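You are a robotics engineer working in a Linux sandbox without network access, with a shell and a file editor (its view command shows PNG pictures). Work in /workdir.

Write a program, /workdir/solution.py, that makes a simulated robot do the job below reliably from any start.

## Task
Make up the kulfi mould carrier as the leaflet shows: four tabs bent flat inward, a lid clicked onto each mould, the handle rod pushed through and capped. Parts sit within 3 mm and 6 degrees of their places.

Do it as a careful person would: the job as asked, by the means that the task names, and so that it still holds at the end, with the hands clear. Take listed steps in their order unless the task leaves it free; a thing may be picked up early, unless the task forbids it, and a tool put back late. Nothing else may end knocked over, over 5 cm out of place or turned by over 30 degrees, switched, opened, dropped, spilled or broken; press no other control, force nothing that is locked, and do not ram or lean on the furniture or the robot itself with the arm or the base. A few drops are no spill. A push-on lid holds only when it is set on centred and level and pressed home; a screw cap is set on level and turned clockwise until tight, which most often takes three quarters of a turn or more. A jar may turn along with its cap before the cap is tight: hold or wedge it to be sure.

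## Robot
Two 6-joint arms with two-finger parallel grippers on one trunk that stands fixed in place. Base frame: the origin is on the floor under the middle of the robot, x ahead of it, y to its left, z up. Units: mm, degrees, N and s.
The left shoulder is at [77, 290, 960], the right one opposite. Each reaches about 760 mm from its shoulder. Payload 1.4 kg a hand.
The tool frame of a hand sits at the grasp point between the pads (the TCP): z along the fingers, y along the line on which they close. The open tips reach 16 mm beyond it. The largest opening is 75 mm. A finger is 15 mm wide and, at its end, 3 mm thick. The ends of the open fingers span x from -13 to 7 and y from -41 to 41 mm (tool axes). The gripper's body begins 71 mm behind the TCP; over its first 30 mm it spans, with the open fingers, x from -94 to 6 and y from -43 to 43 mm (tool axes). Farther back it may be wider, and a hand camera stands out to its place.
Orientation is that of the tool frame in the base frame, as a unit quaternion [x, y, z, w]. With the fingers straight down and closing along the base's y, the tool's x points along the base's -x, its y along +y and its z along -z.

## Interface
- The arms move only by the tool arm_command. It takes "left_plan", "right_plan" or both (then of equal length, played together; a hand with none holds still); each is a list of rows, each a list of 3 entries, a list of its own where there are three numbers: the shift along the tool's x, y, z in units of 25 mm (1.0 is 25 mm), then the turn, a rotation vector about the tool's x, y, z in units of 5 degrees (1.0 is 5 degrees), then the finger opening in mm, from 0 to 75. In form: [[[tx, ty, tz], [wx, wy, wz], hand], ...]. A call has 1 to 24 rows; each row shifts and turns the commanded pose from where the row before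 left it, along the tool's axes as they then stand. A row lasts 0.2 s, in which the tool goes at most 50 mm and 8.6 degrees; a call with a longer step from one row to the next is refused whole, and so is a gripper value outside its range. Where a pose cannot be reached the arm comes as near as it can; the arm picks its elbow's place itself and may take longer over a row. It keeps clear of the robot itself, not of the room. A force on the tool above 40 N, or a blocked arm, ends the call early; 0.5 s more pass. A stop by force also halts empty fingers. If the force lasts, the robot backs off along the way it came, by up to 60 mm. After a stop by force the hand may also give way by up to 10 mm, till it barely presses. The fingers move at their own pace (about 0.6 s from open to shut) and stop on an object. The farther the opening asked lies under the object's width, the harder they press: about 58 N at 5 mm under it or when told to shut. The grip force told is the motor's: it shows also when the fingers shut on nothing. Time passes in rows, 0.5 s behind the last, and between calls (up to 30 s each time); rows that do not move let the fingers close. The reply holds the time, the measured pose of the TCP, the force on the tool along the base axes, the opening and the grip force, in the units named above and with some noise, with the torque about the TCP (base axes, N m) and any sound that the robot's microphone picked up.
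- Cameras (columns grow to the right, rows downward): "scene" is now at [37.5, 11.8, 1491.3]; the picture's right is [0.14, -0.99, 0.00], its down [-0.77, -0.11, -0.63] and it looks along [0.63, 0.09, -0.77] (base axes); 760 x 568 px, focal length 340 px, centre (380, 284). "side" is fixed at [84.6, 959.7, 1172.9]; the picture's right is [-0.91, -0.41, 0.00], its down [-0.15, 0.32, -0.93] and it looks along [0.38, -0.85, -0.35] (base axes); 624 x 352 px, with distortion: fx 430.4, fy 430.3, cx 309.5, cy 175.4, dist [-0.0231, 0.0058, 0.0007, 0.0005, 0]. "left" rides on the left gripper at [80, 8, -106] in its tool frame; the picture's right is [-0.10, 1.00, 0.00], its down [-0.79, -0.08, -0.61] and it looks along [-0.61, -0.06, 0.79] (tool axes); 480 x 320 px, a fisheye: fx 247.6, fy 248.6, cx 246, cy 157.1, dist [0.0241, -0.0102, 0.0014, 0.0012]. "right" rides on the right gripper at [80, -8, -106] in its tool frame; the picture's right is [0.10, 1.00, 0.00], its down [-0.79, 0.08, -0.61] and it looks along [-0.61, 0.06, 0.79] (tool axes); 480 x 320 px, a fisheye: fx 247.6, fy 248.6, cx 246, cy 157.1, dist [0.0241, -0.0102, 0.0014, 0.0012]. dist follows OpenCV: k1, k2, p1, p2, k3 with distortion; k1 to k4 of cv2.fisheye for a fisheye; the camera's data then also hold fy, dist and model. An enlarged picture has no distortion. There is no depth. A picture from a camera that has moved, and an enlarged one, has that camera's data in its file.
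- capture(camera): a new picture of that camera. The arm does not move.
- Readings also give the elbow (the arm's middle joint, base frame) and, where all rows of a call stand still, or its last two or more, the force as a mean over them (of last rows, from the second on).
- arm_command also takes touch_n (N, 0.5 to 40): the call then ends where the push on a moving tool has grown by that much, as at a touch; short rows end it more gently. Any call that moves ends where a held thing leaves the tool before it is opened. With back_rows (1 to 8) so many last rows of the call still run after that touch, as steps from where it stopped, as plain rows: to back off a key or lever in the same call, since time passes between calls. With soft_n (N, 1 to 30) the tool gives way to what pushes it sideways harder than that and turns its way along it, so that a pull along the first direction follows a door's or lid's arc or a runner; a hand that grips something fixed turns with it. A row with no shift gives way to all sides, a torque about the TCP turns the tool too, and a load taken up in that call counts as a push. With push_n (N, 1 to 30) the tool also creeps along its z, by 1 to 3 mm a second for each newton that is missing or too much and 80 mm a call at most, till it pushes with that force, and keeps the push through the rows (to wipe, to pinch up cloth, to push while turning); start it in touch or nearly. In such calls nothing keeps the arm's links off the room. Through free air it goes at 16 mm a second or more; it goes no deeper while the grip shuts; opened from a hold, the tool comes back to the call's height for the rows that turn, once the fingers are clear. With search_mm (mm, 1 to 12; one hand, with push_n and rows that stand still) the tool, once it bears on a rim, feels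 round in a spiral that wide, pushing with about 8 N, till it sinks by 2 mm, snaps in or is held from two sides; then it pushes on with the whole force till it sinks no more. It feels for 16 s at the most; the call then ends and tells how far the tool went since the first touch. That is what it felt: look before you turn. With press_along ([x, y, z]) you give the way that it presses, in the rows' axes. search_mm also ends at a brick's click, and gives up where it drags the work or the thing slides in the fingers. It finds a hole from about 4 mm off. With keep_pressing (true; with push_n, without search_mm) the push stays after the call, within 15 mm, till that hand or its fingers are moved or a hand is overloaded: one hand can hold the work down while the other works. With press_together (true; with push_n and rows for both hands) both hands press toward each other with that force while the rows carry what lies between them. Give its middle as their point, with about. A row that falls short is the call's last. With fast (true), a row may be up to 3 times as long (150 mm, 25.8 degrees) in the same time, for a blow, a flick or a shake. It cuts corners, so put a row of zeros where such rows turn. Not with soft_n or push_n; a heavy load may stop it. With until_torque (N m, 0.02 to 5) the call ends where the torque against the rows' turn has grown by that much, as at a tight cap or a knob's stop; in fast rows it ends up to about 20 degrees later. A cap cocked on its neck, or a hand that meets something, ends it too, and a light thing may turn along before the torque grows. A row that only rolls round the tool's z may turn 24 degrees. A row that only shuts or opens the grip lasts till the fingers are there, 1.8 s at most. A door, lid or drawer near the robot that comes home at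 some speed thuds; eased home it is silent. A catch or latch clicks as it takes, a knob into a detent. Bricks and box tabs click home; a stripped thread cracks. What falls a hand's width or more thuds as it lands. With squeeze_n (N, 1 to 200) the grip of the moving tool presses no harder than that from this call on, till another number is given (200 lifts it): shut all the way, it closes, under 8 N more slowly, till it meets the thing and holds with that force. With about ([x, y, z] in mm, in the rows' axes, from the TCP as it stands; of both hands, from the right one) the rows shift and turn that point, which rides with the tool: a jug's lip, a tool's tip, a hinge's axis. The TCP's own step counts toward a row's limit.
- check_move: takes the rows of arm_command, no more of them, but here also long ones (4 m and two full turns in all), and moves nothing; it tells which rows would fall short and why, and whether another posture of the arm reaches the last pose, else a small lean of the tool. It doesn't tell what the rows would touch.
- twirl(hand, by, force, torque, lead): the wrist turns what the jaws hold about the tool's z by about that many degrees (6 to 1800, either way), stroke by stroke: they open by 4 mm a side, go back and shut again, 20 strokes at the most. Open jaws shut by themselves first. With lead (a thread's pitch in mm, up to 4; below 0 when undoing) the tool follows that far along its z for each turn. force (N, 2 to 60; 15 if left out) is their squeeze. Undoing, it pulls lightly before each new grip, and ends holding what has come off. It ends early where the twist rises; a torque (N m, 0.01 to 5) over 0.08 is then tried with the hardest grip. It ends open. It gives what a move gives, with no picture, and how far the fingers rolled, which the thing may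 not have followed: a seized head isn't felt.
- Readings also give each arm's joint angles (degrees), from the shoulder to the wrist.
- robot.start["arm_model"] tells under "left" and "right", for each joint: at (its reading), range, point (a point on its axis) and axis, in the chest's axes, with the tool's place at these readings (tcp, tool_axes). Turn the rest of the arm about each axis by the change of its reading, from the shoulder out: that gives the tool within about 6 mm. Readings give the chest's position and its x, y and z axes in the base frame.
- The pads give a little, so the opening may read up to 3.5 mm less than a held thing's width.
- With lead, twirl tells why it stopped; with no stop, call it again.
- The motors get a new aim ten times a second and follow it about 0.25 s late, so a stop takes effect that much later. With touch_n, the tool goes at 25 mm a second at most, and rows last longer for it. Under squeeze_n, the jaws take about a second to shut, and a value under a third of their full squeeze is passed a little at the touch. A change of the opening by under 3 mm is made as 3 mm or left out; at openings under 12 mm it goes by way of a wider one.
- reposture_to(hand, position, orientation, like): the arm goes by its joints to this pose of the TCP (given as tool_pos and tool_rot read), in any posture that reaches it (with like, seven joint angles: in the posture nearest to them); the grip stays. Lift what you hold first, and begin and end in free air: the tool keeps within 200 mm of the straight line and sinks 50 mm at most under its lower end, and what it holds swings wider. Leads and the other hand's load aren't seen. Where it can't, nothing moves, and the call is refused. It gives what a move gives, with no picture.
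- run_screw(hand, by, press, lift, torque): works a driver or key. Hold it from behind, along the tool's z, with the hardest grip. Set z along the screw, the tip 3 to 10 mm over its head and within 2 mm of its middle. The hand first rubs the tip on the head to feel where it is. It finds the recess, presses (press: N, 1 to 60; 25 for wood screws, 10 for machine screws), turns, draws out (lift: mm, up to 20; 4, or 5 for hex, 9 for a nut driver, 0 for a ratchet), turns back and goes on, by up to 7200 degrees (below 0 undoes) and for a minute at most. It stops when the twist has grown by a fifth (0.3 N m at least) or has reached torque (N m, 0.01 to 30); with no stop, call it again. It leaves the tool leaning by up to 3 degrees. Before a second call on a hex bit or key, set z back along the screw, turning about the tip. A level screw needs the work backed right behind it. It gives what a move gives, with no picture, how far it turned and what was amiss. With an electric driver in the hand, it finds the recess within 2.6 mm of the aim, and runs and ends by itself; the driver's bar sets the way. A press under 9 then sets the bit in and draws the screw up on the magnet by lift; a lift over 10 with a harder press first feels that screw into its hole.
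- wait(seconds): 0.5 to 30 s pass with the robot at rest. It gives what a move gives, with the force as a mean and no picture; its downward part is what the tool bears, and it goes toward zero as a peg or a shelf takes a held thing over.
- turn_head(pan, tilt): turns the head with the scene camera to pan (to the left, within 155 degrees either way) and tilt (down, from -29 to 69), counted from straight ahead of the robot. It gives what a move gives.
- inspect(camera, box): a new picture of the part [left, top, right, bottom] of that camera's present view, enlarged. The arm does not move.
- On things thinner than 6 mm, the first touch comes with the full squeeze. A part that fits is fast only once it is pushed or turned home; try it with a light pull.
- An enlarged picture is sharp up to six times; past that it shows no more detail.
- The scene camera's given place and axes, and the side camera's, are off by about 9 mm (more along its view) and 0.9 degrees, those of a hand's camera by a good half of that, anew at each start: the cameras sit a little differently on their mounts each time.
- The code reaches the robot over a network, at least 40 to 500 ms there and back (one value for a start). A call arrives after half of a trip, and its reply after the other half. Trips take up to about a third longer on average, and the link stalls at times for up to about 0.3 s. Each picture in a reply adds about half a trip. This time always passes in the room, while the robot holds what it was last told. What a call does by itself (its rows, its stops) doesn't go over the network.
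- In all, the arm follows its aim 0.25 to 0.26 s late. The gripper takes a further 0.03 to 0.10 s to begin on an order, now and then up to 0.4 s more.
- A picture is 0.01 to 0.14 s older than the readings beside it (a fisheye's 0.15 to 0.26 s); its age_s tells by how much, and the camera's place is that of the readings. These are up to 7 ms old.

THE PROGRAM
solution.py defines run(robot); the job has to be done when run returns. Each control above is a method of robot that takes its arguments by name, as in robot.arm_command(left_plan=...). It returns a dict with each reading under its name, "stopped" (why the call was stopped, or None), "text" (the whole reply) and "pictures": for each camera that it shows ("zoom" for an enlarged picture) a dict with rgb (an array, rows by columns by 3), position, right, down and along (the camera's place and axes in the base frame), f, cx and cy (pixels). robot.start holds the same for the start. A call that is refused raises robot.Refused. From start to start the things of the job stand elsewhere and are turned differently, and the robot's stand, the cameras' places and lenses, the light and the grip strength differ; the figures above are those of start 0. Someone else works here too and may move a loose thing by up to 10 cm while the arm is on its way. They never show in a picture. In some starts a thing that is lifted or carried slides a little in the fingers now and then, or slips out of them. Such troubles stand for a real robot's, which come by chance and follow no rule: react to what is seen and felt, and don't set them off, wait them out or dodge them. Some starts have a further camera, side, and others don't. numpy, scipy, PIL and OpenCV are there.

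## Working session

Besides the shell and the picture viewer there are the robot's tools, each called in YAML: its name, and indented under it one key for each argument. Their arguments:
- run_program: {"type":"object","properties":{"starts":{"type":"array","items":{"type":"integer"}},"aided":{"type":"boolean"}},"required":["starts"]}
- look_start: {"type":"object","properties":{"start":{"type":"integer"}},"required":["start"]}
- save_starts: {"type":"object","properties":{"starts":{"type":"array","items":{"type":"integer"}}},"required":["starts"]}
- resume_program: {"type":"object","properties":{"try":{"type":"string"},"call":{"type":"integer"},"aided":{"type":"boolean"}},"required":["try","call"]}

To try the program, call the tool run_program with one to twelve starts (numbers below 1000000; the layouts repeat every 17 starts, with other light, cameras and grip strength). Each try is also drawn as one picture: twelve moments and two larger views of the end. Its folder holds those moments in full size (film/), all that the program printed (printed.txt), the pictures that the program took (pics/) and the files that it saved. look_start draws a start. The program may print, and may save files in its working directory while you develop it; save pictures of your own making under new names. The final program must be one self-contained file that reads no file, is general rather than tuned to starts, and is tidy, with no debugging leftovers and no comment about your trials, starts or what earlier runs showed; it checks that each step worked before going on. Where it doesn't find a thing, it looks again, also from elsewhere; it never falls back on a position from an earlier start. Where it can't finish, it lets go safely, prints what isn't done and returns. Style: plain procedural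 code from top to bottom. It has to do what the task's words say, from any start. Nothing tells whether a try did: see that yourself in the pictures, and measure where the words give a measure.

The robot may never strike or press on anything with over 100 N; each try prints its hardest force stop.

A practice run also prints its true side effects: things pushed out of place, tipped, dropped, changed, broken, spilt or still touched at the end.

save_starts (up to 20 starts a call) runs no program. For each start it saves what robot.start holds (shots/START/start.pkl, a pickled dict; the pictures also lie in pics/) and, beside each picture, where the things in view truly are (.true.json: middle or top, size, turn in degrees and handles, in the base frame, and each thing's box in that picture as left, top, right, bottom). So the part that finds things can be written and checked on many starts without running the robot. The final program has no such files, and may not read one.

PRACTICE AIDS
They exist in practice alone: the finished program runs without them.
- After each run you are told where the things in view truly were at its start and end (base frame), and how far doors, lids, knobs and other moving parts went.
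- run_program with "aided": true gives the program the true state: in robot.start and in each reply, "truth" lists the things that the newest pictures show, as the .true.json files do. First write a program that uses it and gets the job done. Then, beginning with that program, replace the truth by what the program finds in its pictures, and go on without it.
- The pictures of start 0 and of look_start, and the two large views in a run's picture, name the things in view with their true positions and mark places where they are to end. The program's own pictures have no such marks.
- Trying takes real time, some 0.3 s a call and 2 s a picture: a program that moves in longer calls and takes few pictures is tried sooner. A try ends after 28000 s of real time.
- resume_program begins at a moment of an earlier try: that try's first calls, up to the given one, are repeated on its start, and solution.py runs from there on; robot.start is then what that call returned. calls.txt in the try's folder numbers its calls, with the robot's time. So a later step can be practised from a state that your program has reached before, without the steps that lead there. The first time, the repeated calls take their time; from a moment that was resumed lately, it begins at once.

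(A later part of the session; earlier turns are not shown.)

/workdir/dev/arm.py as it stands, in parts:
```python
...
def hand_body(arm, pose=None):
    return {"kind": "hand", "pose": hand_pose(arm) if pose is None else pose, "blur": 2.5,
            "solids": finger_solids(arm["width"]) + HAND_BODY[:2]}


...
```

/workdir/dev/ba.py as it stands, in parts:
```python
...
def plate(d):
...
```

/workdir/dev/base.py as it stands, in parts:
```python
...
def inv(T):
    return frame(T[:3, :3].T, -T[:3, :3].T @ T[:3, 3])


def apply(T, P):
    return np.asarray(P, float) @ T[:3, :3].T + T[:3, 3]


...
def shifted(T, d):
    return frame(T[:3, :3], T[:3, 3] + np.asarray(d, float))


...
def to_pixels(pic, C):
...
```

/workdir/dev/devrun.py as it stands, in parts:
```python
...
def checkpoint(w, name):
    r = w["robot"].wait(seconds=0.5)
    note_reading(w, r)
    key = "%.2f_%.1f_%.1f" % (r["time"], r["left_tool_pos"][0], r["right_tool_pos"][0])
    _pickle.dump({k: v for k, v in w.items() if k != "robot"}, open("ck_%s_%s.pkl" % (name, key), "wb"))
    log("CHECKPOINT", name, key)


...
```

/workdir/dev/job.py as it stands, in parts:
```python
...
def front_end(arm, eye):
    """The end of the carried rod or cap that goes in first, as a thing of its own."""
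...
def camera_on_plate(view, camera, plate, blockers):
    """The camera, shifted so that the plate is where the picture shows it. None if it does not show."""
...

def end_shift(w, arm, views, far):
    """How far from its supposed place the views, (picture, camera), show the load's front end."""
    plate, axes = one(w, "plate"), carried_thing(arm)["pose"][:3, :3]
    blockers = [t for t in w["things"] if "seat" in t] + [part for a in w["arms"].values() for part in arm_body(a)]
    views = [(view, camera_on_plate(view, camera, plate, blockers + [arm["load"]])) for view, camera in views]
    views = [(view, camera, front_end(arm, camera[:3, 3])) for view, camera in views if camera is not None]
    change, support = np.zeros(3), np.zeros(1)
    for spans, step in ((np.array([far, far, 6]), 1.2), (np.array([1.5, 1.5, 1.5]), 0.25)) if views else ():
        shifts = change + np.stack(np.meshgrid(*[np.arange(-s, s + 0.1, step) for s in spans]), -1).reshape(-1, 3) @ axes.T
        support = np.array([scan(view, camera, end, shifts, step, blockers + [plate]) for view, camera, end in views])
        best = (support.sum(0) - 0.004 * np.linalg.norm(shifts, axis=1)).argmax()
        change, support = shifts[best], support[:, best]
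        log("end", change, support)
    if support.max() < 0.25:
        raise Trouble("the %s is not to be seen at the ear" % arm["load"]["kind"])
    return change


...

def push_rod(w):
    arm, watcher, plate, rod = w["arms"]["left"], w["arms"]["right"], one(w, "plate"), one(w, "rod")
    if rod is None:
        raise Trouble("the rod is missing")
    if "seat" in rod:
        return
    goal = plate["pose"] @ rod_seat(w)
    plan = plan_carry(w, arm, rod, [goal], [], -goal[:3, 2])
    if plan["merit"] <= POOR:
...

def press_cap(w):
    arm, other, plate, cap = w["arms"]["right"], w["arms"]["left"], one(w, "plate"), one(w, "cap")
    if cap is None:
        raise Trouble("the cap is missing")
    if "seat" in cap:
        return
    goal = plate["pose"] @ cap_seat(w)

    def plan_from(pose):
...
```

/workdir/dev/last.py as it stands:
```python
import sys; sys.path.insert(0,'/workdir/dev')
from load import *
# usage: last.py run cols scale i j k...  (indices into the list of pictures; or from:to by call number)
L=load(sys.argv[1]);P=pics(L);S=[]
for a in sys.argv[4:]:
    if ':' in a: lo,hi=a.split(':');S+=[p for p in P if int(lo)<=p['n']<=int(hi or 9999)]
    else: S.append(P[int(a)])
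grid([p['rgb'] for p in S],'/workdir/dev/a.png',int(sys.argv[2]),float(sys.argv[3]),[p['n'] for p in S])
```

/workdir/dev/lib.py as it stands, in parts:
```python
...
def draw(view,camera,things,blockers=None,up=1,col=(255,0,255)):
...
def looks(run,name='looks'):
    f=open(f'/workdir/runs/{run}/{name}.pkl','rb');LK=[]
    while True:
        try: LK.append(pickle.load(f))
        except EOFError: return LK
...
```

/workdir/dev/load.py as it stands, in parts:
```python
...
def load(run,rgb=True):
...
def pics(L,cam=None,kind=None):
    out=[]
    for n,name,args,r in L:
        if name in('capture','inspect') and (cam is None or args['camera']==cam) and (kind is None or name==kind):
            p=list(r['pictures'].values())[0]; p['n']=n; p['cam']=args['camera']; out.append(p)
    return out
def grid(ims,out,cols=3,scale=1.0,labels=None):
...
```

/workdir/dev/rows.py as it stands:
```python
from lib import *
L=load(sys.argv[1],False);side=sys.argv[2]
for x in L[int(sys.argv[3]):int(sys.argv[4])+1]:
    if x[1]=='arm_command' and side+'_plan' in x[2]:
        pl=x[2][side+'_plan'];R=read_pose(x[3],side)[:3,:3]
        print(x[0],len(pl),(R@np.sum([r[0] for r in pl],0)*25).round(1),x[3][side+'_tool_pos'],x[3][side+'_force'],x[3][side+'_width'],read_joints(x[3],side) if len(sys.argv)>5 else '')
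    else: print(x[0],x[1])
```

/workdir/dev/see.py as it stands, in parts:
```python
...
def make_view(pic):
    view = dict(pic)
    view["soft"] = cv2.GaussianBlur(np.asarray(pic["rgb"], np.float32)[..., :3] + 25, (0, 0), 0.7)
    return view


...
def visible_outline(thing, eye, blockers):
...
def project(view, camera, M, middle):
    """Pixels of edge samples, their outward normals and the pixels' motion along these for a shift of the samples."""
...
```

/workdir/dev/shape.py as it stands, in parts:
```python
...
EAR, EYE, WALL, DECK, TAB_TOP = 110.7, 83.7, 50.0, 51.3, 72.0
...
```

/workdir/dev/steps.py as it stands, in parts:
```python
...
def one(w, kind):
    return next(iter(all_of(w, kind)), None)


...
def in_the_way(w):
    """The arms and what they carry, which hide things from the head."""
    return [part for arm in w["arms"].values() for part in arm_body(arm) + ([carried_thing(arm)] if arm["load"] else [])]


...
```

View /workdir/dev/a.png

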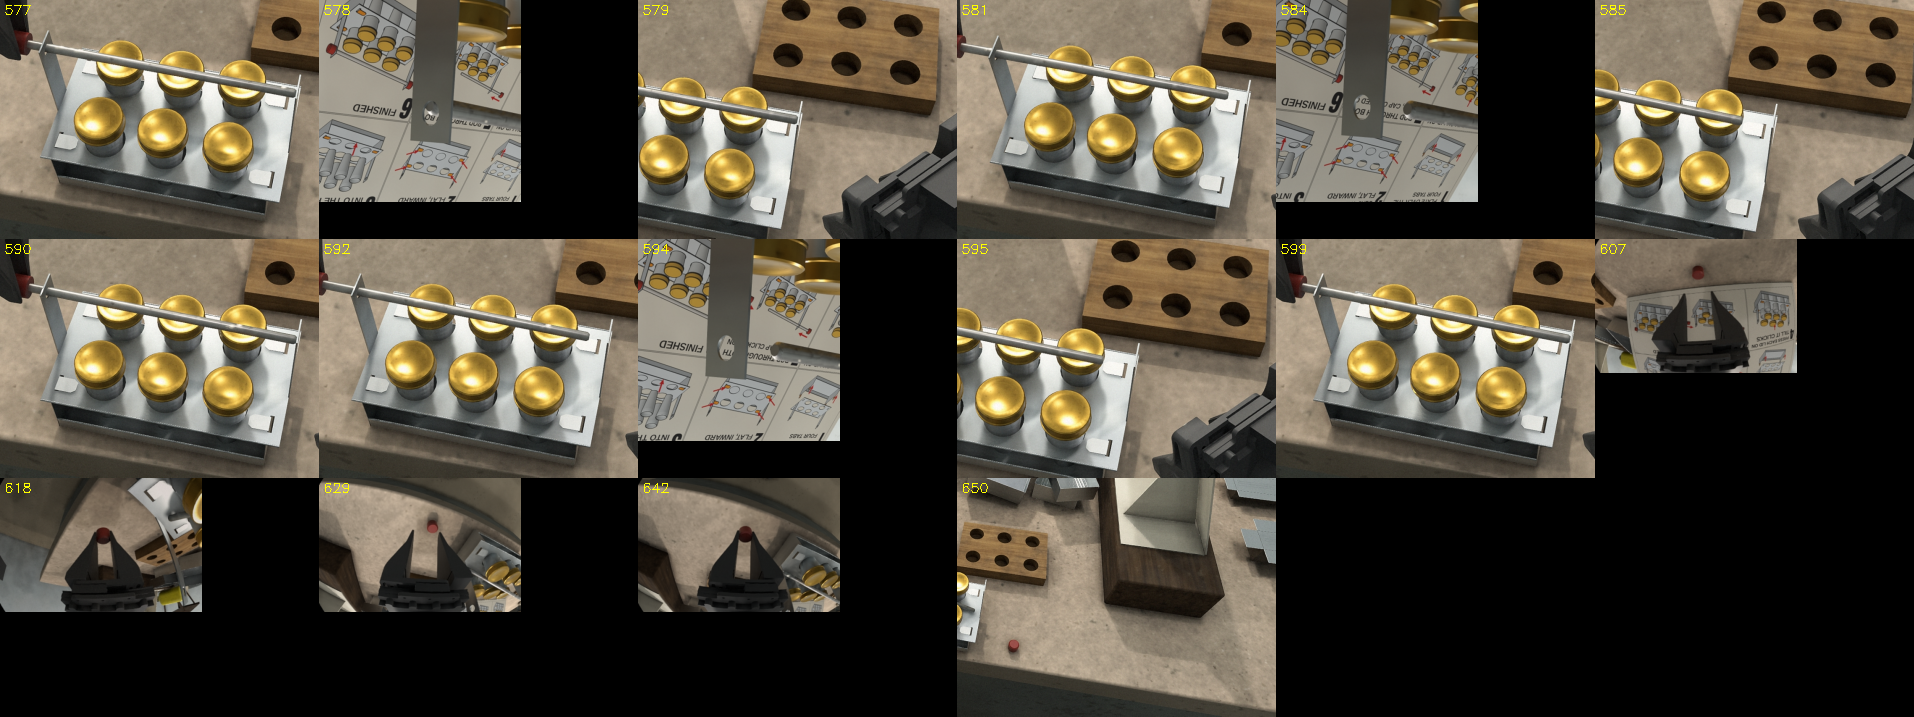

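```bash
cd /workdir/dev; cat > t46.py <<'E'
from lib import *
np.set_printoptions(precision=2,suppress=True,linewidth=170)
run=sys.argv[1];L=load(run);P={p['n']:p for p in pics(L)};ims=[]
for n,head,things,focus in looks(run,'heads'):
    if n not in [int(a) for a in sys.argv[2:]]: continue
    v=make_view(P[n]);plate=focus[0];s=np.sign(plate['pose'][1,0])
    eye=apply(plate['pose'],(-s*EAR,0,EYE));uv=to_pixels(v,apply(inv(head),eye))
    img=draw(v,head,[plate],[],5);u,vv=(uv*5).astype(int)
    cv2.circle(img,(u+2,vv+2),3,(0,255,0),-1)
    ims.append(img[max(vv-200,0):vv+200,u-260:u+140])
grid(ims,'a.png',4)
E
python t46.py 028_start22 577 590 599; grep "on plate" ../runs/028_start28/notes.txt ../runs/027_start21/notes.txt | sed 's/  */ /g; s/.*txt://' | awk 'NR%2==1' | head -12;  grep -h "\] eye\|before eye" ../runs/028_start28/notes.txt
```

```text
[512] on plate 0.00/0 [ 6.44 -1.97 -5.15]
[523] on plate 0.00/0 [ 6.43 -2. -5.16]
[529] on plate 0.00/0 [ 6.43 -2. -5.16]
[538] on plate 0.00/0 [ 6.02 -3.01 -5.16]
[543] on plate 0.00/0 [ 6.02 -3.01 -5.16]
[586] on plate 0.00/0 [ 4.13 3.84 -6.34]
[556] on plate 0.00/0 [-1.31 0.1 1.81]
[562] on plate 0.00/0 [-2.15 0.63 1.72]
[571] on plate 0.00/0 [-2.32 0.8 2.64]
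[577] on plate 0.00/0 [-2.03 0.99 1.7 ]
[603] on plate 0.00/0 [ 6.51 3.59 -4.09]
[516] before eye [ 0.02 -4.79  0.49] [ 1.4  1.8 -1.1]
[518] eye [-1.71  2.    3.7 ] [2.  2.6 0.1]
[525] before eye [-0.09 -4.51 -0.27] [ 2.1  1.4 -0.7]
[529] eye [-0.32  8.36  0.62] [ 1.3  0.4 -1.8]
[539] before eye [ 0.61 -5.53  0.62] [-0.2  1.   0. ]
[543] eye [-1.07 11.15  1.2 ] [1.8 0.  0.6]
```

View /workdir/dev/a.png

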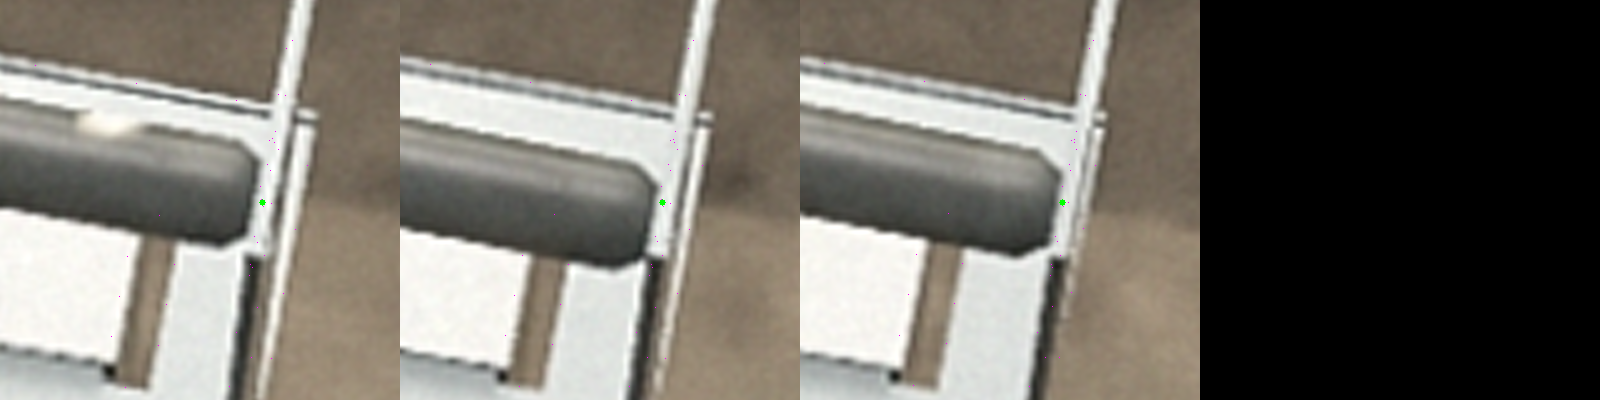

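```bash
cd /workdir/dev; python last.py 028_start22 4 1.0 572:572 578:578 584:584 594:594; python rows.py 028_start22 left 584 599 | grep -v inspect
```

```text
586 5 [  1.3 -20.3  -0.3] [419.0, 271.3, 903.7] [-1.1, 0.7, -0.9] 18.9 
587 2 [-0.9 -2.8 -0.5] [418.6, 268.5, 903.2] [-1.1, 0.8, -1.9] 18.9 
588 2 [-0.6  0.9 -0.3] [418.4, 268.2, 903.2] [1.6, -0.6, -0.4] 18.9 
589 7 [  0.7 -14.9  -0.3] [419.6, 256.6, 902.8] [0.7, 2.3, -0.9] 18.9 
591 6 [-1.5 24.6  0.4] [420.1, 274.5, 902.6] [1.3, -0.3, -1.7] 18.9 
593 3 [ 0.3 10.1  0.4] [419.7, 284.8, 903.1] [-0.9, -1.2, -1.7] 18.9 
596 5 [  0.2 -22.7  -0.6] [420.1, 264.3, 903.0] [0.2, -0.8, -2.0] 18.9 
597 2 [-0.5 -2.2 -0.3] [419.9, 262.3, 903.0] [-2.2, 0.9, -2.0] 18.9 
598 8 [  1.  -15.5  -0.2] [420.3, 252.4, 903.3] [0.9, 2.2, -0.8] 18.9 
```

View /workdir/dev/a.png

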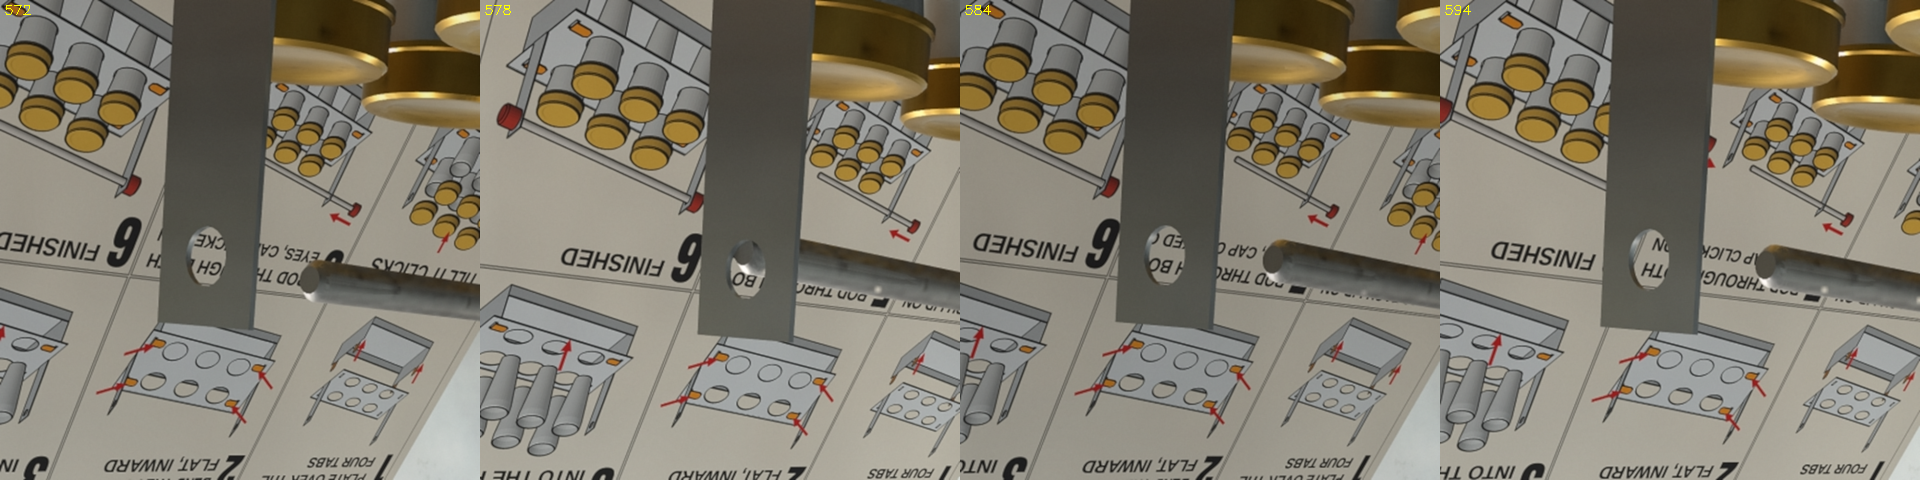

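```bash
cd /workdir/dev; mkdir -p old; cat base.py shape.py see.py survey.py arm.py plan.py steps.py job.py main.py > old/028.py; cat > replay.py <<'E'
"""Replays recorded replies into the code of that run, from a checkpoint. g = the code's globals."""
import sys; sys.path.insert(0,'/workdir/dev')
import glob,re
from load import *
class Done(BaseException): pass
class Fake:
    def __init__(s,L,n,end): s.L,s.n,s.end,s.start=L,n,end,L[0][3]
    def __getattr__(s,name):
        def call(**a):
            s.n+=1
            if s.n>s.end or s.n>=len(s.L): raise Done()
            assert s.L[s.n][1]==name,(s.n,name,s.L[s.n][1])
            return s.L[s.n][3]
        return call
def setup(run,ck,end=9999,code=None):
    g={'log':lambda *a:None};exec(open(code or '/workdir/dev/old/%s.py'%run[:3]).read(),g)
    m=[m for m in re.finditer(r'\[(\d+)\] CHECKPOINT (\w+) (\S+)',open(f'/workdir/runs/{run}/notes.txt').read()) if m[2]==ck or m[1]==str(ck)][0]
    w=pickle.load(open(f'/workdir/runs/{run}/ck_{m[2]}_{m[3]}.pkl','rb'));w['robot']=Fake(load(run),int(m[1]),end)
    return g,w
E
cat > t47.py <<'E'
from replay import *
import copy
for run in sys.argv[1:]:
    g,w=setup(run,'presslids');out=[];es=g['end_shift']
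    def hook(w,arm,views,far):
        g['carried_thing'](arm)
        rec={'n':w['robot'].n,'w':copy.deepcopy({k:v for k,v in w.items() if k not in('robot','wide')}),'side':arm['side'],'far':far,
             'views':[({k:v for k,v in view.items() if isinstance(k,str) and k!='soft'},c) for view,c in views]}
        rec['change']=es(w,arm,views,far);out.append(rec);return rec['change']
    g['end_shift']=hook
    try:
        g['push_rod'](w);w['robot'].wait();g['press_cap'](w)
    except (Done,Exception) as e: print(run,repr(e)[:80])
    pickle.dump(out,open(f'/tmp/sight_{run}.pkl','wb'));print(run,[r['n'] for r in out])
E
sed -i 's/w\[.robot.\].wait();/g["note_reading"](w,w["robot"].wait());/' t47.py; time python t47.py 028_start{22,24,28,29,25,26,32,50,31}
```

```text
028_start22 Trouble("a pose is out of the left arm's reach")
028_start22 [549, 552, 555, 560, 569, 573, 579, 585, 595]
028_start24 Trouble("a pose is out of the left arm's reach")
028_start24 [461, 466, 470, 477, 486, 492]
028_start28 [512, 523, 529, 538, 543, 586]
028_start29 [526, 529, 536, 545, 550, 596]
028_start25 [524, 527, 533, 543, 549, 591]
028_start26 [577, 580, 583, 594, 603, 608, 660]
028_start32 [525, 528, 536, 545, 550, 596]
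028_start50 [502, 509, 519, 525, 567]
028_start31 Trouble('the cap does not click onto the rod')
028_start31 [503, 506, 509, 515, 526, 531, 534, 541, 590]
real	1m27.218s
user	1m25.836s
sys	0m1.367s
```

```bash
cd /workdir/dev; cat > t48.py <<'E'
from lib import *
np.set_printoptions(precision=2,suppress=True,linewidth=170)
ims=[]
for spec in sys.argv[2:]:
    s,ns=spec.split(':');R=pickle.load(open(f'/tmp/sight_028_start{s}.pkl','rb'))
    for r in R:
        if str(r['n']) not in ns.split(','): continue
        w=r['w'];arm=w['arms'][r['side']];plate=one(w,'plate')
        bl=[t for t in w['things'] if 'seat' in t]+[hand_body(a) for a in w['arms'].values()]
        v,c=r['views'][0];v=make_view(v);c=camera_on_plate(v,c,plate,bl+[arm['load']])
        e=front_end(arm,c[:3,3]);e['pose']=shifted(e['pose'],r['change']);e['outline']=e['outline'][np.hypot(*e['outline'][:,:2].T)>2.3]
        img=cv2.resize(v['rgb'],None,fx=2,fy=2,interpolation=cv2.INTER_CUBIC)
        for t,col in ((plate,(0,255,0)),(e,(255,0,0))):
            M=visible_outline(t,c[:3,3],[plate]);uv,n,g,ok=project(v,c,M,None)
            for u in (uv[ok]+0.5)*2-0.5: cv2.circle(img,tuple(int(round(x)) for x in u),2,col,-1)
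        u=(to_pixels(v,apply(inv(c),e['pose'][:3,3]))*2).astype(int);y0=int(np.clip(u[1]-150,0,660));x0=int(np.clip(u[0]-330,0,360))
        ims.append(img[y0:y0+300,x0:x0+600])
grid(ims,'a.png',int(sys.argv[1]))
E
python t48.py 3 22:573,579,585,595 24:461,466,470,486 28:523
```

```text
(no output)
```

View /workdir/dev/a.png

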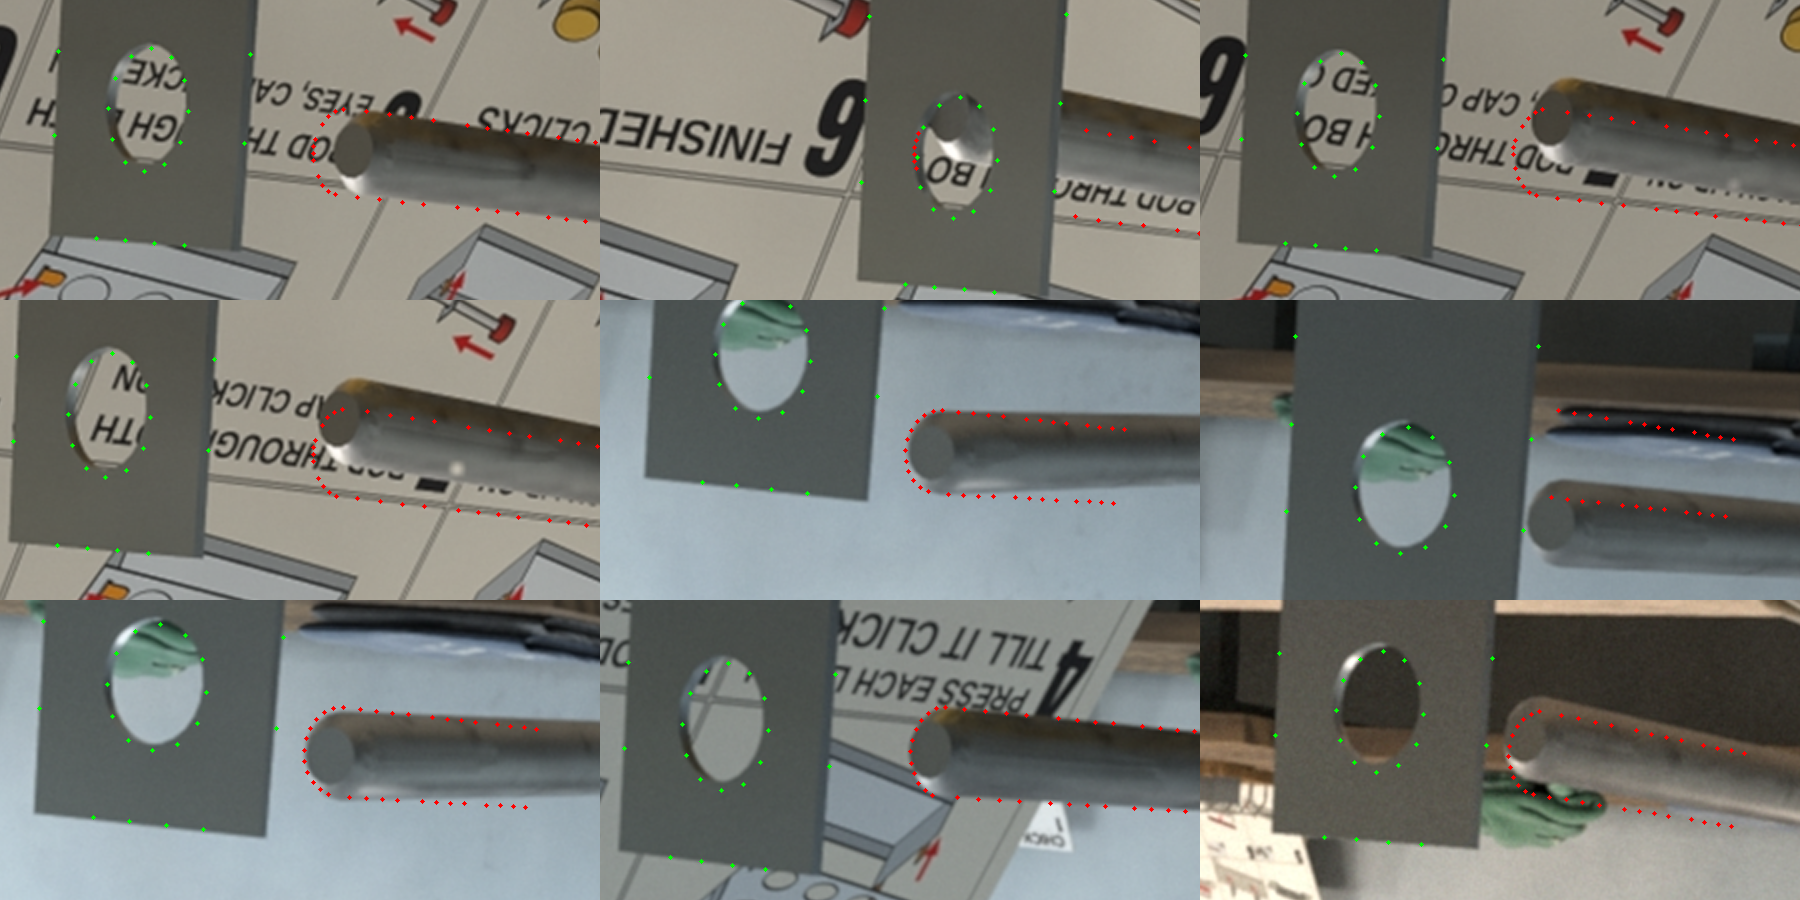

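```bash
cd /workdir; ls; ls dev; wc -l dev/{base,shape,see,survey,arm,plan,steps,job,main}.py
```

```text
dev
pics
runs
shots
solution.py
start0
a.png
arm.py
armerr.pkl
b.png
ba.py
base.py
base_old.py
brief.sh
build.sh
c.png
d1.txt
d2.txt
devrun.py
dims.pkl
dry.py
e_k.py
e_settle.py
edit.py
exp.py
exp2.py
exp3.py
exp4.py
fail10.pkl
fail13.pkl
fail14.pkl
fail15.pkl
fail16.pkl
fail2.pkl
fail4.pkl
fail6.pkl
fit0.py
job.py
kin0.py
last.py
layouts.py
lib.py
load.py
logw.py
main.py
mont.py
old
ov.py
plan.py
replay.py
rows.py
see.py
seg.sh
shape.py
steps.py
steps_log.py
survey.py
t1.py
t10.py
t11.py
t12.py
t13.py
t14.py
t15.py
t16.py
t17.py
t18.py
t19.py
t2.py
t20.py
t21.py
t22.py
t23.py
t24.py
t25.py
t26.py
t27.py
t28.py
t29.py
t3.py
t30.py
t31.py
t32.py
t33.py
t34.py
t35.py
t36.py
t37.py
t38.py
t39.py
t4.py
t40.py
t41.py
t42.py
t43.py
t44.py
t45.py
t46.py
t47.py
t48.py
t5.py
t6.py
t7.py
t8.py
t9.py
t9b.py
texts.py
truecam.pkl
v1.py
world.pkl
   142 dev/base.py
   172 dev/shape.py
   191 dev/see.py
    81 dev/survey.py
   182 dev/arm.py
   354 dev/plan.py
   317 dev/steps.py
   741 dev/job.py
   132 dev/main.py
  2312 total
```

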